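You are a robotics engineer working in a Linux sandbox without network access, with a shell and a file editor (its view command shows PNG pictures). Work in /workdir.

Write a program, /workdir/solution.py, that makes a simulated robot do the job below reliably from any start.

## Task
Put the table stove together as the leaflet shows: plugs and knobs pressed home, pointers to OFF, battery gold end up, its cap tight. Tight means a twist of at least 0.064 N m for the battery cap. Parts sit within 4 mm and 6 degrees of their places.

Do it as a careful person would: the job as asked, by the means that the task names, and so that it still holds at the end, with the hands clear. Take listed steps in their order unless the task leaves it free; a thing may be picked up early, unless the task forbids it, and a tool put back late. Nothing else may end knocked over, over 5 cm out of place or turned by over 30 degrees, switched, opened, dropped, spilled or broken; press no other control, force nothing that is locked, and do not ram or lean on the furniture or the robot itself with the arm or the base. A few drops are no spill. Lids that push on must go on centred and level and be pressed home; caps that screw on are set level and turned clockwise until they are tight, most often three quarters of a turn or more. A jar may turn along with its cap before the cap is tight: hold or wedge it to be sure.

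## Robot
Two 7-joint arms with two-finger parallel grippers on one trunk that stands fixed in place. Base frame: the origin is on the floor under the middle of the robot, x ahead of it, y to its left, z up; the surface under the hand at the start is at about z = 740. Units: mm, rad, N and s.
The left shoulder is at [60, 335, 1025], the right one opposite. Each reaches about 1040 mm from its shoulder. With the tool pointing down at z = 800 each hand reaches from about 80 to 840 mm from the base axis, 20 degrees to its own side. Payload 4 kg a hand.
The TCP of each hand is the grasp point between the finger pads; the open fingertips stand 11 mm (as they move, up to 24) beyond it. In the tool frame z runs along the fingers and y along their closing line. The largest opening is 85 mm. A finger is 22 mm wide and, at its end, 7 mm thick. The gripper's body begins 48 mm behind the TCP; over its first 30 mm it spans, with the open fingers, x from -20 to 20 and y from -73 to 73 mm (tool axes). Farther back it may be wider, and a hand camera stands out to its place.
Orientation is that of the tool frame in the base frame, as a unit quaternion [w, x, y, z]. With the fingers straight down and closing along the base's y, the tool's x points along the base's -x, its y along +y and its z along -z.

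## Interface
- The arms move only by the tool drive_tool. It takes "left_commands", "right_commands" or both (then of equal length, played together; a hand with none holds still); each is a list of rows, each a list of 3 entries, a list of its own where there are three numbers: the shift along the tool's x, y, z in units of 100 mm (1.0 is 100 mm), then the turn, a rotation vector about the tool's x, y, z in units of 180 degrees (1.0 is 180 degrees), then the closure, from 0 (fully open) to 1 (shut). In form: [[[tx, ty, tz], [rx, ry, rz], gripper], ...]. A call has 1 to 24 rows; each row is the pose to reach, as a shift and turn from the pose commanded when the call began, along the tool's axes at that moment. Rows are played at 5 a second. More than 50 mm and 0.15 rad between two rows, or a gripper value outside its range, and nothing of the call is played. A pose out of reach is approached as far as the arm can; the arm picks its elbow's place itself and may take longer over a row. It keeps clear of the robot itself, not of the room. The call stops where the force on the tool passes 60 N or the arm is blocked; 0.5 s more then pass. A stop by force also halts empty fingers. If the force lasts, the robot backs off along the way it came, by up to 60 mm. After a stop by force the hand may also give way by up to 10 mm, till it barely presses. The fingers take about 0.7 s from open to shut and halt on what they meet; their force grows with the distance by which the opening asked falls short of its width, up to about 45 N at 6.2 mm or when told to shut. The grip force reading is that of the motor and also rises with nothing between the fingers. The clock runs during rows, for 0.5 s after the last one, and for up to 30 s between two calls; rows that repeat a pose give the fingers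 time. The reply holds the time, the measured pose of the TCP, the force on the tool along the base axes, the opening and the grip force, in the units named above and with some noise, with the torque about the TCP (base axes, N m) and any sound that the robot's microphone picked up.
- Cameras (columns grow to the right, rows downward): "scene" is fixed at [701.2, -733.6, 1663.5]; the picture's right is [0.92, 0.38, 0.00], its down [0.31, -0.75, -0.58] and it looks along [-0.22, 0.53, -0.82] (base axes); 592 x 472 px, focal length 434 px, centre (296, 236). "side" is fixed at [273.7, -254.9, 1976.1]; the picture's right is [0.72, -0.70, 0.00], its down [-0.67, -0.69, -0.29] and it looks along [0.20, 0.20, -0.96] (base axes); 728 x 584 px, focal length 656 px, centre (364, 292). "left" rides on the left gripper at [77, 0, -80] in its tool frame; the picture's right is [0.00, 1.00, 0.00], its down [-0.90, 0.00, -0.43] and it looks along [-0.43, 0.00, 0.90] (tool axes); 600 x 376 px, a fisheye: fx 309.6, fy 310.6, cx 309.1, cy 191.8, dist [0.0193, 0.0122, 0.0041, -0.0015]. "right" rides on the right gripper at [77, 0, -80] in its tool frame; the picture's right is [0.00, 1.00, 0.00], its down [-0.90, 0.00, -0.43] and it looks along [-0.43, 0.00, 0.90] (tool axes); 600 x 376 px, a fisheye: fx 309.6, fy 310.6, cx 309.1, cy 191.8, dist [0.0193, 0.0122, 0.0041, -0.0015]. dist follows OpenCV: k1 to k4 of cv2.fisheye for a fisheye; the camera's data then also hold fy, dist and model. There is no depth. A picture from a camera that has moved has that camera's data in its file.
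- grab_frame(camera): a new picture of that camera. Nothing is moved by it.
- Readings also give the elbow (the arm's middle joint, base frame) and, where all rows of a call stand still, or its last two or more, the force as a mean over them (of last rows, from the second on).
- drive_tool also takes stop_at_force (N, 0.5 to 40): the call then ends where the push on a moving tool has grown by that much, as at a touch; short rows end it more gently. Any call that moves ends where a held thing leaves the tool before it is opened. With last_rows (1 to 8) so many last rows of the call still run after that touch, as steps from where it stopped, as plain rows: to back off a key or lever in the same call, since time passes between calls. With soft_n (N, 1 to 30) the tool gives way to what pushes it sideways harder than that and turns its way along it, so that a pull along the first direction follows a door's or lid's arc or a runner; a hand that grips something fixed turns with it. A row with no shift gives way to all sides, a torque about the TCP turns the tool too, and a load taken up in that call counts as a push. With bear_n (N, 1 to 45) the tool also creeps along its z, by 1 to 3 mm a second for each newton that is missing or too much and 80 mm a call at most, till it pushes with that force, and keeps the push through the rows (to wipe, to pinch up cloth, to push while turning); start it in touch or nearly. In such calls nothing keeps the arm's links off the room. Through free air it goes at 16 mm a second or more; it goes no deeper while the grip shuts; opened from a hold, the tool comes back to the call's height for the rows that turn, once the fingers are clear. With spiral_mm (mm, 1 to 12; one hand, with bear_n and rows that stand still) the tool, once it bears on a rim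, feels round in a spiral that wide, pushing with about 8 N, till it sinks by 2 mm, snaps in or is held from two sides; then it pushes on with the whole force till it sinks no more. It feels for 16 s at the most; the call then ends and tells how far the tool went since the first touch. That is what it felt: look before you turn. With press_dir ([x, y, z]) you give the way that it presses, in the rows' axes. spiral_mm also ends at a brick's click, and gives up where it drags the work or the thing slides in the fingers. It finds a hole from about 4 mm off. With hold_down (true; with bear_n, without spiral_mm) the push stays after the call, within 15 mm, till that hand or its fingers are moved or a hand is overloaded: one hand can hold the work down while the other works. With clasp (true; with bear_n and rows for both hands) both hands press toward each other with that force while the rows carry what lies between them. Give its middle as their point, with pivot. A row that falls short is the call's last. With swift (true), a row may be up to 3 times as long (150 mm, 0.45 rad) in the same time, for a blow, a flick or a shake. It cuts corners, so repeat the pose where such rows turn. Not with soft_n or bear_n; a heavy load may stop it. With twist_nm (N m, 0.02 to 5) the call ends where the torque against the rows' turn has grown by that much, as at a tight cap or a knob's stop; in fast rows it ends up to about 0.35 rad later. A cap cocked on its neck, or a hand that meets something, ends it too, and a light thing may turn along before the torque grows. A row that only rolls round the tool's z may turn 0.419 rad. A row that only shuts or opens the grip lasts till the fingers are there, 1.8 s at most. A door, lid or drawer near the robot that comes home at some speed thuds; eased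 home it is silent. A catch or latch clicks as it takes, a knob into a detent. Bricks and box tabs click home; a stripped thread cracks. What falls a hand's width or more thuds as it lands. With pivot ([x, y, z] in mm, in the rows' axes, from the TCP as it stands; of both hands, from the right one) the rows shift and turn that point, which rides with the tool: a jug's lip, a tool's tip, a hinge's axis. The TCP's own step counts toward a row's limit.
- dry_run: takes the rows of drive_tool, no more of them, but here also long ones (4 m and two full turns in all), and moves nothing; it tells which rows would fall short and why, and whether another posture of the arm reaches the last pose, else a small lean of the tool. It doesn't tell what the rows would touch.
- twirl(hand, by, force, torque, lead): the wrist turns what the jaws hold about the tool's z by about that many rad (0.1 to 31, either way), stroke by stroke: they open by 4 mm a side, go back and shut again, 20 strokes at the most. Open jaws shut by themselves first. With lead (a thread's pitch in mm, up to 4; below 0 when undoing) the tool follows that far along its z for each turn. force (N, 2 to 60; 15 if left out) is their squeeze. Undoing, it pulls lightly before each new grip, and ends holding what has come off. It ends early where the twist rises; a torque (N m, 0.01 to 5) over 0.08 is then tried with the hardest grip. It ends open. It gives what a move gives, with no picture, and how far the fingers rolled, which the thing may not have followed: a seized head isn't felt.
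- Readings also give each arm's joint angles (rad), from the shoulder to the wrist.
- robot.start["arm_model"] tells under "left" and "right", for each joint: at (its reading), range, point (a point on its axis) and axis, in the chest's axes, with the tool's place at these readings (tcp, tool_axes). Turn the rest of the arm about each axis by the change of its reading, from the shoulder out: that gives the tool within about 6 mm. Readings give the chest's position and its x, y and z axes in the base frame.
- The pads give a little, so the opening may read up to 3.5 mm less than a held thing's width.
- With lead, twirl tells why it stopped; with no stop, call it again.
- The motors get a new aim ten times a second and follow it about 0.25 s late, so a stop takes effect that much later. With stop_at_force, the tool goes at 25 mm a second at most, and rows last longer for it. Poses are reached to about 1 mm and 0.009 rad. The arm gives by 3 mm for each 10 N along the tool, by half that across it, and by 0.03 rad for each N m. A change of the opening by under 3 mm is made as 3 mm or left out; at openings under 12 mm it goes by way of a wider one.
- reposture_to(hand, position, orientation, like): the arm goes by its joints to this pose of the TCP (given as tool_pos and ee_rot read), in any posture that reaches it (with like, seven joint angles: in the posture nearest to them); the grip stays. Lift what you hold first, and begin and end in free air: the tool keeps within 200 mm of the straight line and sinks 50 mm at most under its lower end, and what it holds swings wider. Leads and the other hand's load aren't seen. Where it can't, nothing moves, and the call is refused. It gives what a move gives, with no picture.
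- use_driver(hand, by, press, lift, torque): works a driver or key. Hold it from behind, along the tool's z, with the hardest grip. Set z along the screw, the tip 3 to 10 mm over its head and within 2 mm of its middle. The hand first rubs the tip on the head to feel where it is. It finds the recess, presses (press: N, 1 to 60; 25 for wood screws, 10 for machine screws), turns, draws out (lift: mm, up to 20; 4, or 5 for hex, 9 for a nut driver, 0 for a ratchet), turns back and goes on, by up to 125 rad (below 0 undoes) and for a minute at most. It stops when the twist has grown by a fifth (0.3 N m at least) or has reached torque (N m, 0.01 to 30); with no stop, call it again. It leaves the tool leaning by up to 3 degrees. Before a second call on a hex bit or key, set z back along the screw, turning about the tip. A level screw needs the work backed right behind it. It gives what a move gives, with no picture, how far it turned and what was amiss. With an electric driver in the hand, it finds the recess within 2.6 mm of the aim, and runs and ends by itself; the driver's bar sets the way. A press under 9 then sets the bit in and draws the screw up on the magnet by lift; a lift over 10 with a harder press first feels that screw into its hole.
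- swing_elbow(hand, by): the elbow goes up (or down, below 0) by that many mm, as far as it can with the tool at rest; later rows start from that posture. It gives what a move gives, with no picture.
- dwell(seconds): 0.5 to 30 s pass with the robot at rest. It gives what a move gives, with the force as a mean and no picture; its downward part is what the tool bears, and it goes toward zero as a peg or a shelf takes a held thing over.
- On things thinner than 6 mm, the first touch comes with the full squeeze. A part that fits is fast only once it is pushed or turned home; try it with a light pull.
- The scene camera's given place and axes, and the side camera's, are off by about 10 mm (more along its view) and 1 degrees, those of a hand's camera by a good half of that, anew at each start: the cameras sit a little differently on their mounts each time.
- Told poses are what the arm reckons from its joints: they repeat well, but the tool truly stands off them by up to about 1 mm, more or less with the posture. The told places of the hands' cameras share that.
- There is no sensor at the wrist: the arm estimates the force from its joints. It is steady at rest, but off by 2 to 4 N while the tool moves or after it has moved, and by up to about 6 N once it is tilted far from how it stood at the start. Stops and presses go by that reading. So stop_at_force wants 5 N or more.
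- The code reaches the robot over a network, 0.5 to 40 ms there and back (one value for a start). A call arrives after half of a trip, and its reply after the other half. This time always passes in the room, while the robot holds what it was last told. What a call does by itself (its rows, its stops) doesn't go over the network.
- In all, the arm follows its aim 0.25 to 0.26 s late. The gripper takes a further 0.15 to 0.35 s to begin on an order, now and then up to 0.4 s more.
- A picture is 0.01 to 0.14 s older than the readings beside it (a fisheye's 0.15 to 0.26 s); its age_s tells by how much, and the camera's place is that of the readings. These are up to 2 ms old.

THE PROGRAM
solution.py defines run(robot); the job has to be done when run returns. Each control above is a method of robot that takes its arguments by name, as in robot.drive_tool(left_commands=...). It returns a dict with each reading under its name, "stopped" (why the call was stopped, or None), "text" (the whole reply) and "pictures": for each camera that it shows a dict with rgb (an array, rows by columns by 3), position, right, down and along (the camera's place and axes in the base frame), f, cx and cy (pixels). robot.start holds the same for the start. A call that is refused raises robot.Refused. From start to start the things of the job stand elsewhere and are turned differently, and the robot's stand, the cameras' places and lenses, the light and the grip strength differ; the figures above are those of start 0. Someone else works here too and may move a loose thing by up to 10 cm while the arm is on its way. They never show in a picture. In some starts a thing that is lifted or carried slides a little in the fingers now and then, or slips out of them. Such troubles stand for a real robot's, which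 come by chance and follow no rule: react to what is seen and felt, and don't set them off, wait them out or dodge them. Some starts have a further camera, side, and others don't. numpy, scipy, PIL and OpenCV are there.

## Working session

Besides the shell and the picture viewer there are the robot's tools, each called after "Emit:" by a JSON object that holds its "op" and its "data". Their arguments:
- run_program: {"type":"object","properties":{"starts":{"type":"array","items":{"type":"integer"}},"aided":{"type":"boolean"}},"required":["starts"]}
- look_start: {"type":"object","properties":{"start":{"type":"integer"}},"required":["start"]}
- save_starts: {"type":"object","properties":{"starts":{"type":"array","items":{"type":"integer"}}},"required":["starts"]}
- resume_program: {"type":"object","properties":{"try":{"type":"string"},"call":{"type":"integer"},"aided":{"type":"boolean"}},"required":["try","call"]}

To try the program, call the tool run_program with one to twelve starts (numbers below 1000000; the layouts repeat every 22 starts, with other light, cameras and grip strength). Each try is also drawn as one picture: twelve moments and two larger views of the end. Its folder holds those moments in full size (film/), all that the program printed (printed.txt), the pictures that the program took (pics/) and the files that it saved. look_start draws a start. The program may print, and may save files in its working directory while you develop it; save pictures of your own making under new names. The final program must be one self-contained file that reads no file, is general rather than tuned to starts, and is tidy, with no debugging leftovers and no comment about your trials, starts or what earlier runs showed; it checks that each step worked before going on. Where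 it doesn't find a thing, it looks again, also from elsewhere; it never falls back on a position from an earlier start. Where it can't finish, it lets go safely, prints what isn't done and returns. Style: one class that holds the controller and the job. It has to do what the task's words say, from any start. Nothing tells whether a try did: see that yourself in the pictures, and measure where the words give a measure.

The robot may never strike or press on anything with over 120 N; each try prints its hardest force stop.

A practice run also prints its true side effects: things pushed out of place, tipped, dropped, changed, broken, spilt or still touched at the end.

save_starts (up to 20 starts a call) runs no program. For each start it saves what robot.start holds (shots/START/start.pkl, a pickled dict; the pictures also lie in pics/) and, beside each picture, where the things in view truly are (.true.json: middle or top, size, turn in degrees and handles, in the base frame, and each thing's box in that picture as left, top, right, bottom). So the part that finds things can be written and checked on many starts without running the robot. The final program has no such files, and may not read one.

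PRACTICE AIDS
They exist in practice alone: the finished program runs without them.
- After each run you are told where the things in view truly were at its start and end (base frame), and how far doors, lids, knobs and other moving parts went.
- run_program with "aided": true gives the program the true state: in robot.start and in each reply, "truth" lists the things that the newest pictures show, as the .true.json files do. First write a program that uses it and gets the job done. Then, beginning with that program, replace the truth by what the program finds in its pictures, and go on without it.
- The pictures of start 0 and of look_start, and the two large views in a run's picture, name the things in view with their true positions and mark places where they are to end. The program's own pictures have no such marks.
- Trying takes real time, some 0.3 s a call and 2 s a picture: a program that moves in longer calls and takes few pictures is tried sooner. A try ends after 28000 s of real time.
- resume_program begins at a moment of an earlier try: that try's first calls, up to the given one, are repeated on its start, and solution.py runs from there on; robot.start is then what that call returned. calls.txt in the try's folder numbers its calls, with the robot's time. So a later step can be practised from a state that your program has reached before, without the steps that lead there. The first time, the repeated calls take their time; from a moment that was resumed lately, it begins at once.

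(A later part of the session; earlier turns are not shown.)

```bash
cd /workdir; cat src/a_head.py src/c_kinds.py src/d_find.py
```

```text
"""Puts the table stove together as its leaflet shows.

The hand cameras survey the table and are calibrated on the fingers and the stove. Each part is found by
fitting its outline, looked at again before it is taken and above its seat, set down by feel, and checked.
Lengths are in mm, angles in rad, forces in N.
"""
from collections import Counter
from contextlib import suppress
from itertools import product
from types import SimpleNamespace as Record

import cv2
import numpy as np
from scipy.spatial.transform import Rotation

TABLE = 740.0
TOP = TABLE + 62.0                      # the stove's top
UP = np.array([0.0, 0.0, 1.0])
SIDE = {"left": 1, "right": -1}
CAMERA = np.array([77.0, 0.0, -80.0])  # in the tool's frame
SHOULDER = {hand: np.array([60.0, 330.0 * side, 1025.0]) for hand, side in SIDE.items()}

# Log RGB to lightness, warmth and redness; a tone weighs these to tell a thing from what lies round it.
TONES = np.array([[1 / 3, 1, 1], [1 / 3, 0, -1], [1 / 3, -1, 0]], np.float32)
DARK, BLACK, LIGHT, WARM = (-1.0, 0.0, 0.0), (-1.0, -1.2, 0.0), (1.0, 0.0, 0.0), (0.0, 1.0, 0.0)
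GREY, PALE, GOLD, ANY = (0.0, -3.0, 0.0), (0.8, -2.0, 0.0), (0.5, 1.0, 0.0), (0.0, 0.0, 0.0)
RED = (0.0, -0.4, 1.0)



# ---------------------------------------------------------------- the stove and its parts

def bore(radius, z0, z1, tone, eye):
    """What is seen of the edge of a shallow hole right through a thing of that tone."""
    foot, top = circle(-radius, z0, tone), circle(-radius, z1, tone)
    return np.vstack([foot[facing(foot, eye)], top[~facing(top, eye)]])


def head_outline(radius):
    hole = circle(11.3, 23, DARK)
    return lambda eye: [drum(radius, 11.5, 23, WARM, eye), hole[facing(hole, eye)][::2]]


def rest_outline(eye):
    prong = np.vstack([line([40, -3, 60], [76, -3, 60], DARK), line([76, 3, 60], [40, 3, 60], DARK)])
    prongs = np.vstack([moved(prong, [0, 0, 0, np.pi / 4 + k * np.pi / 2]) for k in range(4)])
    prongs[:, 2] = np.where(facing(prongs, eye), 54, 64)
    return [drum(84, 0, 7, DARK, eye), bore(77, 0, 7, DARK, eye), prongs]


def ring_outline(eye):
    top = circle(21, 7, ANY)
    return [top[~facing(top, eye)], circle(-11.5, 7, ANY)]


def knob_outline(eye):
    return [drum(18, 0, 12, BLACK, eye), rectangle(1, 15, -1.7, 1.7, 28, LIGHT, pitch=1.7)]


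def block_outline(eye):
    return [rectangle(-20, 20, -60, 60, 20, ANY, pitch=7), moved(circle(8.2, 20, DARK), [0, -40, 0, 0])]


def kind(radius, height, outline, hole=0.0, look=None, period=None, width=None, tips=None):
    """look: class, band of radii and height by which it shows from above. period: of its yaw, if that matters.
    width: between the jaws. tips: height of the fingertips over its foot when it is held."""
    return Record(radius=radius, height=height, outline=outline, hole=hole, look=look, period=period,
                  width=width or 2 * radius, tips=tips)


KINDS = {
    "jet": kind(8.5, 15, lambda eye: [drum(8.5, 0, 15, WARM, eye)]),
    "hole": kind(4.9, 0, lambda eye: [circle(4.9, 0, DARK)]),
    "collar": kind(10.6, 6, lambda eye: [drum(10.6, 0, 5.5, DARK, eye)]),
    "stem": kind(3, 15, lambda eye: [drum(2.8, 7, 14.5, GOLD, eye)]),
    "tube": kind(10.6, 36, lambda eye: [drum(10.6, 0, 36, DARK, eye)]),
    "block": kind(63, 20, block_outline, look=("red", 0, 20, 20), period=2 * np.pi),
    "throat": kind(19, 28, lambda eye: [circle(18.8, 28, ANY), circle(-15.6, 28, PALE)],
                   look=("grey", 14, 19, 28), tips=10),
    "spark plug": kind(4, 50, lambda eye: [drum(4, 0, 44, ANY, eye)], tips=31),
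    "drip tray": kind(75, 13, lambda eye: [circle(75, 13, GREY), circle(71, 13, ANY), circle(-50, 1, GREY)], hole=50,
                      look=("grey", 50, 75, 8), width=4.4, tips=5.5),
    "big head": kind(35, 23, head_outline(35), look=("warm", 11, 35, 21), tips=10),
    "small head": kind(27, 23, head_outline(27), look=("warm", 11, 27, 21), tips=10),
    "big cap": kind(34, 13, lambda eye: [drum(34, 6.3, 13, BLACK, eye)], look=("dark", 0, 34, 11), tips=7.5),
    "small cap": kind(26, 13, lambda eye: [drum(26, 6.3, 13, BLACK, eye)], look=("dark", 0, 26, 11), tips=7.5),
    "simmer cap": kind(14, 18, lambda eye: [drum(14, 10, 18, WARM, eye)], look=("warm", 0, 14, 16), tips=11),
    "pan rest": kind(84, 64, rest_outline, hole=77, look=("dark", 77, 84, 4), period=np.pi / 2, width=6, tips=49),
    "chrome ring": kind(23, 7, ring_outline, look=("grey", 12, 22, 7), tips=-0.5),
    "knob": kind(18, 28, knob_outline, look=("dark", 0, 18, 10), period=2 * np.pi, width=12, tips=14.5),
    "battery": kind(7, 50, lambda eye: [drum(7, 0, 49, WARM, eye)], look=("warm", 0, 7, 25), tips=38),
    "battery cap": kind(15, 16, lambda eye: [drum(15, 0, 16, BLACK, eye)], look=("dark", 0, 15, 10), tips=4),
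}

# Places on the stove's top, in its frame: x away from the robot, y to the left.
STOVE_HALF = np.array([130.0, 230.0])
FITTINGS = [("jet", 30, 120), ("jet", 30, -120), ("hole", 72, 120), ("hole", 72, -120),
            ("collar", -98, 45), ("collar", -98, -45), ("stem", -98, 45), ("stem", -98, -45), ("tube", -95, -180)]
BLOCK_HALF = np.array([20.0, 60.0])
PLUGS_IN_BLOCK = [(0, 40, 5), (0, 0, 5)]
THREAD = 5.7                            # how far the battery cap goes down as it is screwed on


def step(name, x, y, seat, entry, onto):
    """seat: height of the part's foot over the stove's top when it is home. entry: where it first meets its seat."""
    return Record(name=name, place=np.array([x, y, seat], float), entry=TOP + entry, onto=onto)


LEAFLET = [
    step("throat", 30, 120, 0, 15, "jet"), step("throat", 30, -120, 0, 15, "jet"),
    step("spark plug", 72, -120, -18, 0, "hole"), step("spark plug", 72, 120, -18, 0, "hole"),
    step("drip tray", 30, 120, 0, 4, "throat"), step("drip tray", 30, -120, 0, 4, "throat"),
    step("big head", 30, 120, 17, 28, "throat"), step("small head", 30, -120, 17, 28, "throat"),
    step("big cap", 30, 120, 34, 40, "big head"), step("small cap", 30, -120, 34, 40, "small head"),
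    step("simmer cap", 30, 120, 37, 47, "big cap"),
    step("pan rest", 30, 120, 0, 13, "big cap"), step("pan rest", 30, -120, 0, 13, "small cap"),
    step("chrome ring", -98, -45, 0, 5.5, "collar"), step("chrome ring", -98, 45, 0, 5.5, "collar"),
    step("knob", -98, 45, 7, 15, "stem"), step("knob", -98, -45, 7, 15, "stem"),
    step("battery", -95, -180, -18, 36, "tube"),
    step("battery cap", -95, -180, 30, 36, "tube"),
]


def hull(name):
    """Corners of a solid that encloses a thing."""
    return np.vstack([circle(KINDS[name].radius + 2, z, ANY)[:, :3] for z in (0, KINDS[name].height)])


def stove_outline(eye):
    rim = rectangle(-STOVE_HALF[0], STOVE_HALF[0], -STOVE_HALF[1], STOVE_HALF[1], 0, GREY, pitch=15)
    return [rim] + [moved(piece, [x, y, 0, 0]) for name, x, y in FITTINGS
                    for piece in KINDS[name].outline(eye - [x, y, 0])]


def finger_outline(view):
    tip, halves = fingertip(view.opening), []
    for side in (1, -1):
        y = side * view.opening / 2
        half = np.vstack([line([9, y, tip], [-9, y, tip], DARK, 8), line([-11, y, tip - 2], [-11, y, tip - 30], DARK, 10)])
        halves.append(edges(half[:, :3] @ view.tool.T + view.tcp, side * half[:, 3:6] @ view.tool.T, DARK))
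    return np.vstack(halves)


# ---------------------------------------------------------------- finding things

CELL = 2.0
GRID = np.stack(np.mgrid[140:1040:CELL, -850:850:CELL, 0:1], -1)[:, :, 0]


def thing_at(name, pose, mounted=False, slot=None, score=1.0):
    """slot: for a plug, its place in the block."""
    return Record(name=name, pose=pose, mounted=mounted, slot=slot, score=score)


def outline_in(view, shape, pose):
    return np.vstack(shape(seen_from(view, pose)))


def unsigned(shape):
    """The same outline for any background."""
    return lambda eye: [piece * np.repeat([1, 1, 0], 3) for piece in shape(eye)]


def agreement(view, shape, pose):
    """The share of an outline that the picture bears out; what is hidden beyond half of it counts against it."""
    found = match(view, moved(outline_in(view, shape, pose), pose), 2)
    hits = (found.weight * np.exp(-0.5 * (found.offset / 0.9) ** 2)).sum()
    return hits / max(found.visible.sum(), 0.5 * len(found.visible))


def fit(view, shape, pose, free=(0, 1), reaches=(6, 3, 2)):
    """Moves the free entries of a pose until the outline lies on the picture's edges."""
    pose, units = np.array(pose, float), np.diag([1, 1, 1, 0.02])[list(free)]
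    for reach in reaches:
        outline = outline_in(view, shape, pose)
        found = match(view, moved(outline, pose), reach)
        pose = pose + solve(lambda x: np.r_[misfit(view, placed(outline[:, :3], pose + x @ units), found), 0.2 * x],
                            np.zeros(len(free)), reach / 3) @ units
    return pose, agreement(view, shape, pose)


def locate(view, shape, pose, with_yaw=False, reaches=(9, 5, 3, 2)):
    """Fits an outline that may be some mm from where it is expected, by its tones and by any edge."""
    both, results = (shape, unsigned(shape)), []
    for by in both:
        fitted, _ = fit(view, by, pose, (0, 1, 3) if with_yaw else (0, 1), reaches)
        results.append((fitted, [agreement(view, judge, fitted) for judge in both]))
    fitted, scores = max(results, key=lambda result: sum(result[1]))
    return fitted, max(scores)


def faces_right_way(view, name, pose):
    """A knob's bar looks much alike from both ends: the half with the pointer is the lighter one."""
    ways = level(np.r_[0, np.pi + np.linspace(-0.45, 0.45, 5)])
    bar = placed(ways[:, None] * np.arange(4, 12)[:, None] + KINDS["knob"].height * UP, pose)
    return name != "knob" or sample(view.colour, project(view, bar)).mean((1, 2)).argmax() == 0


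def near_stove(stove, margin):
    return (np.abs(((GRID - stove[:3]) @ about_z(stove[3]))[..., :2]) < STOVE_HALF + margin).all(-1)


def overhead(view, z, stride=1):
    """The view's tones on the grid at height z, and how far each cell can be trusted."""
    points = (GRID[::stride, ::stride] + z * UP).astype(np.float32)
    pixels, rays = project(view, points), points - view.place
    steepness = rays[..., 2] ** 2 / (rays ** 2).sum(-1)
    return np.log(sample(view.colour, pixels) + 1) @ TONES, (sample(view.free, pixels) > 0.99) * steepness ** 8


def mosaic(views, z, table_tones):
    """Maps of how dark, warm, red and grey the plane at height z looks beside the table."""
    total, weights = 0.0, 1e-6
    for view in views:
        tones, weight = overhead(view, z)
        total, weights = total + (tones - table_tones[view.hand]) * weight[..., None], weights + weight
    light, warm, red = np.moveaxis(total / weights[..., None], -1, 0)
    maps = {"dark": (-light - 1.5 * warm - 0.6) / 0.6, "warm": (warm - 0.2) / 0.3,
            "red": (red - 0.06) / 0.1, "grey": -warm / 0.15}
    return {name: np.clip(values, 0, 1).astype(np.float32) for name, values in maps.items()}


def table_tone(views):
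    """The commonest tone beside the middle of the work place."""
    layers = [overhead(view, TABLE, 5) for view in views]
    x, y = GRID[::5, ::5, 0], GRID[::5, ::5, 1]
    table = (np.abs(x - 570) < 270) & (np.abs(np.abs(y) - 450) < 130)
    return np.median(np.vstack([tones[table & (weight > 0.01)] for tones, weight in layers]), 0)


def peaks(score, count, apart):
    score, cells = score.astype(np.float32), []
    for _ in range(count):
        _, best, _, (column, row) = cv2.minMaxLoc(score)
        if best > 0.08:
            cells.append(GRID[row, column, :2])
        cv2.circle(score, (column, row), int(apart / CELL), 0, -1)
    return cells


def find_rectangle(shade, half, z, yaws):
    """The pose at which a rectangle stands out best in a map, and how well (up to 1)."""
    span = np.arange(-half.sum(), half.sum() + 1, CELL)
    patch = np.stack(np.meshgrid(span, span, indexing="ij"), -1)
    results = []
    for yaw in yaws:
        beyond = (np.abs(patch @ about_z(yaw)[:2, :2]) - half).max(-1)
        inside, outside = (beyond < 0) & (beyond > -14), (beyond > 0) & (beyond < 14)
        score = cv2.filter2D(shade, -1, inside / inside.sum() - outside / outside.sum())
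        _, best, _, (column, row) = cv2.minMaxLoc(score)
        results.append((np.r_[GRID[row, column, :2], z, yaw], best))
    return max(results, key=lambda result: result[1])


def calibrate(views, stove):
    """Fits both camera mounts and the stove's pose to the bare stove and the fingers in all views."""
    def camera(x, i):
        return mounted(views[i], x[:6] if views[i].hand == "left" else x[6:12], x[15 + 3 * i:][:3])

    def pose(x):
        return np.array([x[12], x[13], TOP, x[14] / 100])

    def residuals(x):
        rows = [x[:12] * np.repeat([0.1, 0.5, 0.1, 0.5], 3), 1.5 * x[15:]]
        for i, (outline, on_stove, fingers, on_fingers) in enumerate(sightings):
            view = camera(x, i)
            rows += [misfit(view, placed(outline[:, :3], pose(x)), on_stove),
                     misfit(view, fingers[:, :3] + x[15 + 3 * i:][:3], on_fingers) * (finger_reach > 0)]
        return np.concatenate(rows)

    x = np.r_[np.zeros(12), stove[:2], 100 * stove[3], np.zeros(3 * len(views))]
    for reach, finger_reach in (16, 0), (10, 0), (6, 0), (3, 0), (3, 8), (3, 4), (2, 2), (2, 2):
        sightings = []
        for i in range(len(views)):
            view = camera(x, i)
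            outline, fingers = outline_in(view, stove_outline, pose(x)), finger_outline(view)
            on_stove = match(view, moved(outline, pose(x)), reach)
            view.free = np.ones_like(view.free)
            sightings.append((outline, on_stove, fingers, match(view, fingers, max(finger_reach, 1))))
        x = solve(residuals, x, max(reach, finger_reach) / 3)
    return {"left": x[:6], "right": x[6:12]}, pose(x)


def clearest(views, name, pose, count, share=0.6):
    """The views that show a thing at that pose best."""
    rim = placed(circle(KINDS[name].radius + 4, KINDS[name].height / 2, ANY)[:, :3], pose)
    merits = []
    for view in views:
        ray = view.place - pose[:3]
        merits.append(sample(view.free, project(view, rim)[None]).mean() ** 3 * ray[2] ** 2 / np.linalg.norm(ray) ** 3)
    return [views[i] for i in np.argsort(merits)[::-1][:count] if merits[i] >= share * max(merits)]


def examine(views, name, pose):
    """Fits a thing of unknown yaw near a pose; gives its pose and how well the views agree with it."""
    shape, period, results = KINDS[name].outline, KINDS[name].period, []
    for view in clearest(views, name, pose, 3):
        if period and not results:
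            tries = [fit(view, shape, pose + [0, 0, 0, k * period / 18], (0, 1, 3)) for k in range(18)]
            results.append(max(tries, key=lambda result: result[1] * faces_right_way(view, name, result[0])))
        else:
            results.append(fit(view, shape, results[0][0] if period else pose, (0, 1, 3) if period else (0, 1)))
    poses, scores = map(np.array, zip(*results))
    return np.average(poses, 0, scores ** 4 + 1e-9), scores.mean()


def candidates(views, name, maps, allowed):
    """Places on the table that look like the thing, each examined by its outline."""
    colour, inner, outer, _ = KINDS[name].look
    if name == "block":
        poses = [find_rectangle(maps[colour] * allowed, BLOCK_HALF, TABLE, np.arange(0, np.pi, 0.1))[0]]
    else:
        span = np.arange(-(outer // CELL + 5), outer // CELL + 6) * CELL
        radius = np.hypot(*np.meshgrid(span, span))
        band = (radius >= inner) & (radius <= outer)
        beside = ((radius > outer + 2) & (radius < outer + 8)) | ((radius < inner - 2) & (radius > inner - 8))
        score = cv2.filter2D(maps[colour], -1, band / band.sum() - beside / beside.sum())
        poses = [np.r_[xy, TABLE, 0.0] for xy in peaks(score * allowed, 9, outer + 5)]
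    found = [examine(views, name, pose) for pose in poses]
    return [thing_at(name, pose, score=score) for pose, score in found]


def overlap(a, b):
    """Whether two things on the table would stand in each other."""
    small, large = sorted((a, b), key=lambda thing: KINDS[thing.name].radius)
    offset, radius = (small.pose - large.pose)[:3] @ about_z(large.pose[3]), KINDS[small.name].radius
    if large.name == "block":
        return np.linalg.norm(np.maximum(np.abs(offset[:2]) - BLOCK_HALF, 0)) < radius - 3
    radius = BLOCK_HALF[0] if small.name == "block" else radius
    return KINDS[large.name].hole - radius + 3 < np.hypot(*offset[:2]) < KINDS[large.name].radius + radius - 5


def find_things(views, table_tones, names, known, allowed):
    """Looks on the table for one thing for each name given, apart from the things already known."""
    maps, options, wanted, found = {}, [], list(names), []
    for name in dict.fromkeys(names):
        z = 9 * round(KINDS[name].look[3] / 9)
        if z not in maps:
            maps[z] = mosaic(views, TABLE + z, table_tones)
        options += candidates(views, name, maps[z], allowed)
    for option in sorted(options, key=lambda thing: -thing.score - 0.002 * KINDS[thing.name].radius):
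        if option.score > 0.5 and option.name in wanted and not any(overlap(option, other) for other in known + found):
            wanted.remove(option.name)
            found.append(option)
    return found


def table_top(grey):
    """The cells of the table, which is warmer in tone than the floor round it."""
    bare = grey < 0.5
    rows = bare[:, np.abs(GRID[0, :, 1]) < 550].mean(1) > 0.3
    gaps = np.cumsum(bare[np.abs(GRID[:, 0, 0] - 620) < 280].mean(0) < 0.5)
    columns = (gaps == gaps[len(gaps) // 2]) & (np.abs(GRID[0, :, 1]) < 800)
    return cv2.dilate(np.outer(rows, columns).astype(np.uint8), np.ones((9, 9))) > 0


def wall_heights(table):
    """A wall may stand close by either side of the table."""
    beside = cv2.dilate(table.any(0).astype(np.uint8)[None], np.ones((1, 35))) == 0
    return TABLE + 700.0 * beside


def leaflet_heights(grey, stove):
    """The leaflet leans behind the stove: a ramp that rises from the near edge of its pale sheet."""
    offset = GRID - stove[:3]
    behind = (offset[..., 0] > STOVE_HALF[0] + 70) & (np.abs(offset[..., 1]) < 480)
    pale = ((cv2.blur(grey, (3, 3)) > 0.5) & behind).astype(np.uint8)
    sheet = cv2.morphologyEx(pale, cv2.MORPH_CLOSE, np.ones((1, 15)))
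    sheet = cv2.morphologyEx(sheet, cv2.MORPH_OPEN, np.ones((3, 90)))
    return TABLE + np.minimum(2.0 * CELL * np.maximum.accumulate(sheet, 0).cumsum(0), 300)
```

```bash
cd /workdir; cat src/e_plan.py src/f_fallen.py
```

```text
# ---------------------------------------------------------------- choosing grips

ALL_ROUND = np.arange(24) * np.pi / 12
BLOCKED = 20.0                          # the cost of a pose in which the hand would touch something


def cells(points):
    index = np.rint((points[..., :2] - GRID[0, 0, :2]) / CELL).astype(int)
    return np.clip(index[..., 0], 0, GRID.shape[0] - 1), np.clip(index[..., 1], 0, GRID.shape[1] - 1)


def slab(x, y, z, pitch=CELL):
    """Points that fill a box, given by its three ranges."""
    return box_points(*[np.linspace(low, high, int(np.ceil((high - low) / pitch)) + 1) for low, high in (x, y, z)])


def top_points(name):
    """Points that cover a thing as it is seen from above."""
    shape = KINDS[name]
    if name == "block":
        return slab((-20, 20), (-60, 60), (20, 20), 1.4)
    points = slab((-shape.radius, shape.radius), (-shape.radius, shape.radius), (shape.height, shape.height), 1.4)
    radius = np.hypot(points[:, 0], points[:, 1])
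    solid = radius >= shape.hole
    hollow, floor = {"drip tray": (70, 1), "throat": (15.6, 15)}.get(name, (0, 0))
    points[radius < hollow, 2] = floor
    if name == "pan rest":
        prongs = (np.abs(np.abs(points[:, 0]) - np.abs(points[:, 1])) < 4.5) & (radius > 38)
        points[~prongs, 2] = 7
        solid |= prongs
    return points[solid & (radius <= shape.radius)]


def height_map(ground, stove, things):
    """The height of whatever stands within 2 mm of each cell of the grid."""
    heights = np.where(near_stove(stove, 0), TOP, ground).astype(np.float32)
    inlet = placed(slab((25, 85), (-258, -230), (-20, -20), 1.4), stove)
    for points in [inlet] + [placed(top_points(thing.name), thing.pose) for thing in things]:
        np.maximum.at(heights, cells(points), points[:, 2])
    return cv2.dilate(heights, np.ones((3, 3)))


def hand_points(opening):
    """Points on the underside of the fingers, their links, the body, the camera and the forearm."""
    inner, tip = opening / 2, fingertip(opening)
    half = np.vstack([slab((-11, 11), (inner, inner + 7), (tip, tip), 3),
                      slab((-11, 11), (inner, inner + 14), (tip - 36, tip - 6), 5),
                      slab((-20, 20), (inner, inner + 24), (tip - 36, tip - 36), 5),
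                      slab((-20, 20), (0, 66 + opening / 11), (-48, -48), 5),
                      slab((-40, 40), (0, 45), (-70, -70), 6), slab((40, 108), (0, 28), (-64, -64), 6)])
    forearm = [circle(55, z, ANY)[:, :3] for z in range(-110, -320, -40)]
    return np.vstack([half, half * [1, -1, 1], *forearm])


def wrist_from_shoulder(hand, tcp, turn):
    return tcp - 309.5 * tool_axes(turn)[:, 2] - SHOULDER[hand]


def strain(hand, tcp, turn):
    """A cost for nearing the limits of the arm's reach, its wrist or the other arm; infinite beyond them."""
    wrist = wrist_from_shoulder(hand, tcp, turn)
    twist = abs(wrap(turn[0] - heading(wrist)))
    near, far = np.linalg.norm(wrist), np.linalg.norm(wrist + max(TOP + 100 - tcp[2], 0) * UP)
    across = -SIDE[hand] * (wrist + SHOULDER[hand])[1]
    if twist > 2.6 or near < 262 or far > 722 or across > 320 or wrist[0] < min(140 + 0.5 * across, 280):
        return np.inf
    return 0.05 * twist + max(twist - 2.1, 0) + max(320 - near, far - 670, 0) / 60 + max(across - 100, 0) / 250


def crowding(layers, points, tcp, turn):
    """A cost for how near the hand comes to things, by height maps with ever wider margins."""
    points = points @ tool_axes(turn).T + tcp
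    index, cost = cells(points), 0.0
    floor = TOP if points[:, 2].min() > TOP - 2 else TABLE
    for heights, weight in zip(layers, (BLOCKED, 1.5, 0.5)):
        under = heights[index]
        depth = np.where(under > floor, under + 2 - points[:, 2], 0).max()
        cost += weight * (depth > 0) * (1 + depth / 50)
    return cost


def shortfall(heights, points, tcp, turn):
    """How far the hand would have to rise to be clear."""
    points = points @ tool_axes(turn).T + tcp
    return (heights[cells(points)] - points[:, 2]).max()


def with_margins(heights):
    return [heights] + [cv2.dilate(heights, cv2.getStructuringElement(cv2.MORPH_ELLIPSE, (n, n))) for n in (5, 11)]


def grips(name):
    """Ways to hold a part: the lean, and the TCP's place from its foot in axes that head with the camera."""
    shape = KINDS[name]
    holds = {"drip tray": [((0, -71), 0.35), ((0, 71), -0.35)], "pan rest": [((-50, 0), 0.0)]}.get(name, [((0, 0), 0.0)])
    for pitch in (0, 0.1, -0.1, 0.2, -0.2, 0.3, -0.3, 0.4, -0.4, 0.5, 0.6, 0.7):
        for xy, roll in holds:
            along = tool_axes((0, pitch, roll))[:, 2]
            tips = max(shape.tips, 11 * abs(np.sin(pitch)) - 0.5)
            middle = min(max(shape.height - tips, 0) / 2, 8)
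            ahead = np.tan(pitch) * middle + (np.clip((tips - shape.tips) / np.tan(pitch), -7, 7) if pitch else 0)
            offset = np.r_[xy, tips] + [ahead, 0, 0] - along * fingertip(shape.width)
            yield Record(lean=(pitch, roll), width=shape.width, offset=offset, cost=abs(pitch) * (4 + 6 * abs(pitch)))


def stance(grip, foot, bearing):
    """The TCP and turn for a part with its foot at that place."""
    return foot[:3] + about_z(bearing) @ grip.offset, np.array([bearing, *grip.lean])


def bearings(name, yaw):
    """Headings that the camera's side can have on a part, in groups that hold it alike."""
    if name == "knob":
        return [[yaw], [yaw + np.pi]]
    if name == "pan rest":
        return [yaw + np.pi / 4 + np.arange(4) * np.pi / 2]
    return [ALL_ROUND]


def jaws(name):
    """The openings with which a part is approached and let go."""
    width = KINDS[name].width
    return {"drip tray": (14, 13), "pan rest": (24, 18)}.get(name, (min(width + 14, 85), width + 9))


def best_stance(hand, grip, foot, headings, layers, points, failed=()):
    """The least cost at which a hand holds a part with its foot at that place, and the heading for it."""
    options = []
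    for bearing in headings:
        tcp, turn = stance(grip, foot, bearing)
        cost = strain(hand, tcp, turn) + sum(abs(wrap(bearing - other)) < 0.5 for other in failed)
        options.append((cost + crowding(layers, points, tcp, turn) if cost < np.inf else cost, bearing))
    return min(options)


def plan_grip(part, seat, heights, busy_hand, failed=()):
    """The hand, grip and headings that take a part and set it on its seat with the most room to spare.
    heights: a height map for both places, or one for each."""
    layers, best = [with_margins(each) for each in heights], Record(cost=np.inf)
    taking, leaving = [hand_points(opening) for opening in jaws(part.name)]
    for grip in grips(part.name):
        for hand in SIDE:
            cost, own = grip.cost + 0.3 * (hand != busy_hand), [other for other in failed if other.hand == hand]
            for here, there in zip(bearings(part.name, part.pose[3]), bearings(part.name, seat[3])):
                if cost >= best.cost:
                    continue
                take_cost, take = best_stance(hand, grip, part.pose, here, layers[0], taking, [g.take for g in own])
                leave_cost, leave = best_stance(hand, grip, seat, there, layers[-1], leaving, [g.leave for g in own])
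                if cost + take_cost + leave_cost < best.cost:
                    best = Record(hand=hand, lean=grip.lean, offset=grip.offset, take=take, leave=leave,
                                  cost=cost + take_cost + leave_cost, width=grip.width)
    return best


# ---------------------------------------------------------------- parts that have fallen
# A fallen part is a set of cylinders (radius, z0, z1) on one axis; a negative radius is a hole.
# Guesses of how it lies are rows of six: the middle of its first cylinder, and its axis.

def body(tone, cylinders, marks=(), mark_tone=ANY, leans=(), clear=0.2):
    """marks: further cylinders or end rims that tell its ends apart; without any it is taken to be right side up.
    leans: tilts at which it can rest, other than on an end or on its side.
    clear: the step in tone that counts as a clear edge of it."""
    return Record(tone=tone, cylinders=cylinders, marks=list(marks), mark_tone=mark_tone, clear=clear,
                  middle=np.mean(cylinders[0][1:]), rests=[0, np.pi, np.pi / 2, *leans] if marks else [0])


BODIES = {
    "throat": body(GREY, [(19, 0, 28)], [(19, 28, 28), (15.6, 28, 28), (9.8, 16, 16), (19, 0, 0), (9.8, 0, 0)]),
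    "spark plug": body(PALE, [(4, 0, 44)], [(0.9, 45.5, 49.5), (4, 44, 44), (4, 0, 0)], clear=0.09),
    "drip tray": body(ANY, [(75, 13, 13), (71, 13, 13), (-50, 0, 1)], clear=0.1),
    "big head": body(WARM, [(35, 11.5, 23)], [(14.5, 0, 0), (11, 23, 23)]),
    "small head": body(WARM, [(27, 11.5, 23)], [(14.5, 0, 0), (11, 23, 23)]),
    "big cap": body(BLACK, [(34, 6.3, 13)], [(10, 0, 0)]),
    "small cap": body(BLACK, [(26, 6.3, 13)], [(10, 0, 0)]),
    "simmer cap": body(WARM, [(14, 10, 18)], [(5, 0, 0), (14, 10, 10), (14, 18, 18)], leans=[0.75]),
    "pan rest": body(DARK, [(84, 0, 7), (-77, 0, 7)]),
    "chrome ring": body(GREY, [(22, 1, 6), (-11.5, 0, 7)], [(21, 7, 7), (11.5, 7, 7), (23, 0, 0), (11.5, 0, 0)]),
    "knob": body(BLACK, [(18, 0, 12)], [(3.2, 0, 0), (18, 0, 0), (18, 12, 12), (6, 22, 28)], leans=[2.2]),
    "battery": body(WARM, [(7, 0, 49)], [(7, 0, 36)], RED),
    "battery cap": body(BLACK, [(15, 0, 16)], [(12, 0, 0)]),
}


def silhouette(view, feet, axes, radius, z0, z1):
    """For a cylinder on each of many axes: points round its silhouette, and steps of a pixel out of it.
    The second half of the points lies opposite the first."""
    rays = feet + axes * (z0 + z1) / 2 - view.place
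    across = unit(np.cross(axes, rays))
    along = unit(np.cross(rays, across))
    frontal = (axes * unit(rays)).sum(-1, keepdims=True)
    heights = np.linspace(z0, z1, int((z1 - z0) / min(radius ** 2 / 3, 5)) + 2)[1:-1]
    half = np.r_[np.arange(0.5, 8) * np.pi / 8, 0 * heights]
    angles, z = np.r_[half, half + np.pi][:, None], np.r_[[z1] * 8, heights, [z0] * 8, heights][:, None]
    spokes = np.cos(angles) * across + np.sin(angles) * np.sign(frontal) * np.cross(axes, across)
    outward = unit(np.cos(angles) * (np.abs(frontal) + 0.01) * across + np.sin(angles) * along)
    return feet + z * axes + radius * spokes, outward * np.linalg.norm(rays, axis=-1, keepdims=True) / view.focal[0]


def edge_rise(view, guesses, shape, cylinder, tone, gap):
    """How clearly (up to 1) the picture changes across each guess's silhouette of a cylinder, and not along it,
    within gap pixels to either side; and which of these points are in sight."""
    axes = guesses[:, None, 3:]
    points, outward = silhouette(view, guesses[:, None, :3] - shape.middle * axes, axes, *cylinder)
    pixels = project(view, points)
    out = gap * unit(project(view, points + outward) - pixels)
    across, along = [np.log((sample(view.colour, pixels - to) + 1) / (sample(view.colour, pixels + to) + 1)) @ TONES
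                     for to in (out, out[..., ::-1] * [1, -1])]
    sizes = np.linalg.norm(np.array([across, along]) * np.float32([1.5, 2, 2]), axis=-1)
    rise = np.tanh(np.maximum(sizes[0] - sizes[1], 0) / shape.clear)
    free = sample(view.free, pixels)
    if any(tone):
        slack = 0.07 + 2 * (free < 0.99) * (tone == PALE)       # the stove's top can shine paler than a pale part
        rise *= 0.4 + 0.6 * np.tanh(3 * (across @ tone + slack) / (sizes[0] + 0.1))
    seen = free > np.where(points[..., 2] > TOP - 2, 0.49, 0.99)
    opposite = np.roll(np.where(seen, rise, 1), rise.shape[1] // 2, 1)
    return np.minimum(rise, opposite + 0.25), seen


def contrast(views, shape, guesses, gap, close=True):
    """How well the views bear out each guess's silhouette. Seen close, steel may mirror any tone."""
    tone = ANY if close and shape.tone == GREY else shape.tone
    rises, seen = map(np.hstack, zip(*[edge_rise(view, guesses, shape, cylinder, tone, gap)
                                       for view in views for cylinder in shape.cylinders]))
    return (rises * seen).sum(1) / np.maximum(seen.sum(1), 0.6 * seen.shape[1])


def mark_evidence(view, shape, guesses, gap):
    """How far the marks speak for each guess; a rim counts, for or against, only where its end faces the camera."""
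    toward, evidence = (unit(view.place - guesses[:, :3]) * guesses[:, 3:]).sum(1), 0.0
    for radius, z0, z1 in shape.marks:
        rise, seen = edge_rise(view, guesses, shape, (radius, z0, z1), shape.mark_tone, gap + 0.3)
        shown = np.clip(np.sign(z0 - shape.middle) * toward / 0.3, 0, 1) if z0 == z1 else 1
        evidence = evidence + shown * ((rise - 0.3) * seen).mean(1)
    return 0.4 * evidence


def body_points(shape, guesses):
    """Points on a part's cylinders and axis, for each guess."""
    axes = guesses[:, None, 3:]
    across = unit(np.cross(axes, UP + [1e-3, 0, 0]))
    spokes = np.cos(ALL_ROUND[::2, None]) * across + np.sin(ALL_ROUND[::2, None]) * np.cross(axes, across)
    rims = [radius * spokes + (z - shape.middle) * axes for radius, *ends in shape.cylinders + shape.marks for z in set(ends)]
    radius, z0, z1 = shape.cylinders[0]
    keel = np.linspace(z0 - shape.middle, z1 - shape.middle, 9)[:, None] * axes + radius * np.cross(axes, across)
    return guesses[:, None, :3] + np.hstack(rims + [keel])


def sunk(heights, points):
    """How deep each set of points lies in a height map; below 0 it is in the air."""
    return (heights[cells(points)] - points[..., 2]).max(-1)


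def implausibility(bounds, shape, guesses):
    """A cost for guesses that lie inside known things or rest on nothing."""
    points = body_points(shape, guesses)
    return np.clip(np.maximum(sunk(bounds[0], points), -sunk(bounds[1], points)) - 2, 0, 10) / 40


def guess_pose(views, name, bounds, place, tilt=None, earlier=()):
    """The guess round a place, resting at that tilt if one is given, that agrees best with the views, and how well.
    bounds: the least and the most that the height of known things may be.
    earlier: views from before the fall, for a wide and rough search; what they show as well counts for little."""
    shape, dice, close = BODIES[name], np.random.default_rng(0), not earlier
    spread, count = 25 if close else 52, 24000 if close and tilt is None else 8000
    axes = unit(dice.normal(size=(count, 3)) * dice.choice([[0, 0, 1], [1, 1, 0], [1, 1, 0], [1, 1, 1]], count))
    guesses = np.c_[place[:2] + dice.uniform(-spread, spread, (count, 2)), np.zeros(count), axes]
    if not shape.marks:
        guesses[:, 3:] = unit(axes + 1.2 * UP)
    guesses[:, 2] = sunk(bounds[0], body_points(shape, guesses))
    size = np.repeat([1, max(KINDS[name].radius, KINDS[name].height / 2)], 3)
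    for shift in np.geomspace(4, 0.5, 8):
        if tilt is not None:
            guesses[:, 3:] = np.sin(tilt) * level(heading(guesses[:, 3:].T)) + np.cos(tilt) * UP
            guesses[:, 2] += sunk(bounds[0], body_points(shape, guesses))
        gap = 0.7 + 0.6 * shift
        scores = contrast(views, shape, guesses, gap, close) - implausibility(bounds, shape, guesses)
        if close:
            scores += np.mean([mark_evidence(view, shape, guesses, gap) for view in views], 0)
        else:
            scores -= 0.6 * contrast(earlier, shape, guesses, gap, close)
        best = guesses[np.argsort(-scores)[:int(8 * shift)]]
        guesses = np.vstack([best, dice.choice(best, count // 20) + shift * dice.normal(size=(count // 20, 6)) / size / 2])
        guesses[:, 3:] = unit(guesses[:, 3:])
    return best[0], scores.max()


def likely_places(views, earlier, name, bounds, table, near):
    """Places where a fallen part may be, the likeliest first; near is where it was last, if that is known."""
    found = []
    for tile in GRID[25::50, 25::50][cv2.dilate(table.astype(np.uint8), np.ones((35, 35)))[25::50, 25::50] > 0]:
        now, then = [clearest(some, name, np.r_[tile[:2], TABLE, 0], 3, 0.15) for some in (views, earlier)]
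        guess, score = guess_pose(now, name, bounds, tile, earlier=then)
        doubt = 0 if near is None else min(np.hypot(*(guess[:2] - near[:2])) / 1500, 0.25)
        if score > 0.2 and table[cells(guess)]:
            found.append((doubt + 0.1 * (guess[2] > TOP) - score, guess[:3]))
    places = []
    for _, place in sorted(found, key=lambda entry: entry[0]):
        if all(np.hypot(*(place - other)[:2]) > 25 for other in places):
            places.append(place)
    return places[:6]


def best_shift(view, shape, guess):
    """Each view is a little off by itself: the shift of a guess that suits it best, and the merit there."""
    shifts = np.c_[box_points(*[np.linspace(-2.4, 2.4, 17)] * 2, [0]), np.zeros((17 * 17, 3))]
    merits = contrast([view], shape, guess + shifts, 1) + mark_evidence(view, shape, guess + shifts, 1)
    return np.r_[shifts[np.argmax(merits), :2], merits.max()]


def make_out(views, name, bounds, place):
    """How a fallen part lies near that place: its foot and axes, and how well the views agree.
    A free fit competes with the ways in which the part can rest, and a level or free one with its reverse."""
    shape, results = BODIES[name], []
    for tilt in None, *shape.rests:
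        guess, _ = guess_pose(views, name, bounds, place, tilt)
        for way in [np.sign(guess[5])] if not shape.marks else (1, -1) if tilt in (None, np.pi / 2) else [1]:
            option = np.r_[guess[:3], way * guess[3:]][None]
            *shift, merit = np.mean([best_shift(view, shape, option) for view in views], 0)
            option[:, :2] += shift
            results.append((merit - 0.1 * (tilt is None) - implausibility(bounds, shape, option)[0], option[0]))
    score, guess = max(results, key=lambda result: result[0])
    foot = guess[:3] - shape.middle * guess[3:]
    axes = Rotation.from_euler("ZY", [heading(guess[3:]), np.arccos(guess[5])]).as_matrix()
    if KINDS[name].period and guess[5] > 0.5:
        own_views = [Record(**{**vars(view), "place": (view.place - foot) @ axes, "axes": view.axes @ axes})
                     for view in views]
        axes = axes @ about_z(examine(own_views, name, np.zeros(4))[0][3])
    return Record(name=name, foot=foot, axes=axes, pose=np.r_[foot, heading(axes[:, 0])], upright=guess[5] > 0.99, score=score)


def round_grip(name, height, pitch):
    """A grip across a part's first cylinder, at that height on it."""
    width = 2 * BODIES[name].cylinders[0][0]
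    return Record(lean=(pitch, 0), width=width,
                  offset=height * UP + (10 - fingertip(width)) * tool_axes((0, pitch, 0))[:, 2])


def rescue_grips(name):
    """Grips on a fallen part, each with the grip as it is when the part is set down, and whether it is handed over.
    A grip that neither stands it up nor suits a handover still brings it to where there is more room."""
    if KINDS[name].hole:
        yield from ((grip, grip, False) for grip in grips(name))
        return
    length, middle = KINDS[name].height, BODIES[name].middle
    holds = [(height, 0) for height in (11, 17, 27, 37)] if length > 40 else [(middle, 0), (middle - 8, 4)]
    for (height, cost), pitch in product(holds, wrap(ALL_ROUND)):
        grip, stands = round_grip(name, height, pitch), -0.6 < pitch < 0.8
        handed = height < 20 and abs(pitch) > 1.5 and not -2.5 < pitch < -2
        grip.cost = cost + (abs(pitch) if stands else 3 if handed else 8)
        yield grip, grip if stands else round_grip(name, 36, wrap(pitch - 0.1, np.pi / 2) + 0.1), handed
    if name in ("throat", "battery"):                   # from end to end
        along = tool_axes((0, 0, np.pi / 2))[:, 2]
        grip = Record(lean=(0, np.pi / 2), width=length, offset=length / 2 * UP + (7 - fingertip(length)) * along, cost=9)
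        yield grip, Record(lean=(0, 0), width=length, offset=40 * UP), False


def plan_rescue(part, heights, missed):
    """The hand and pose that take a fallen part with the most room, and the way out from there.
    The hand is raised where that clears it of what the part lies on. missed: plans that came to nothing."""
    layers, best = with_margins(heights), Record(cost=np.inf)
    for (grip, down, handed), play in product(rescue_grips(part.name), (12, 6)):
        points = hand_points(grip.width + play)
        for bearing in bearings(part.name, 0)[0] if KINDS[part.name].hole else ALL_ROUND:
            tcp, turn = stance(grip, np.zeros(3), bearing)
            tcp, axes = part.foot + part.axes @ tcp, part.axes @ tool_axes(turn)
            if axes[2, 2] > -0.66:
                continue
            closing, turn = part.axes @ level(bearing + np.pi / 2) if KINDS[part.name].hole else axes[:, 1], turn_of(axes)
            away = unit(UP - closing[2] * closing)
            lacks = np.maximum([shortfall(layer, points, tcp, turn) for layer in layers], 0)
            lift = lacks[0] if lacks[0] < 9 + 4 * abs(axes[2, 0]) else None
            cost = grip.cost + 3 * np.hypot(*turn[1:]) + lacks @ [0.3, 0.04, 0.02] + 10 * (lift is None) - play / 4
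            tcp += away * (max(TABLE - (points @ axes[2]).min() - tcp[2], 0) if lift is None else lift)
            cost += 4 * sum(np.allclose(tcp, plan.tcp, atol=6) and np.allclose(turn, plan.turn, atol=0.4) for plan in missed)
            for hand in SIDE:
                if cost + strain(hand, tcp, turn) < best.cost:
                    best = Record(cost=cost + strain(hand, tcp, turn), hand=hand, tcp=tcp, turn=turn, away=away,
                                  grip=grip, down=down, handed=handed, opening=grip.width + play)
    return best


def meeting(giver, pitch):
    """The turns at which two hands meet with crossed jaws, the second along the axis of the part that the
    first holds at that pitch."""
    ahead, inward = level(0.0), level(-SIDE[giver] * np.pi / 2)
    both, camera = (-UP, ahead) if pitch > -2.3 else (ahead, UP)
    c, s = np.cos(pitch / 2), abs(np.sin(pitch / 2))
    hands = (np.sign(pitch) * (c * inward - s * both), c * both + s * inward), (camera, c * both - s * inward)
    return [turn_of(np.c_[x, np.cross(z, x), z]) for x, z in hands]


def free_spot(hand, name, heights, table):
    """The place on the table with the most room for a part, in easy reach of a hand."""
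    room = CELL * cv2.distanceTransform((table & (heights == TABLE)).astype(np.uint8), cv2.DIST_L2, 5)
    reach = np.linalg.norm((GRID - SHOULDER[hand])[..., :2], axis=-1)
    handy = (np.abs(reach - 490) < 160) & (GRID[..., 0] > 300) & (SIDE[hand] * GRID[..., 1] > -100)
    merit = (np.minimum(room, KINDS[name].radius + 70) - 0.02 * np.abs(reach - 490)) * handy
    return np.r_[peaks(merit, 1, 0)[0], TABLE]
```

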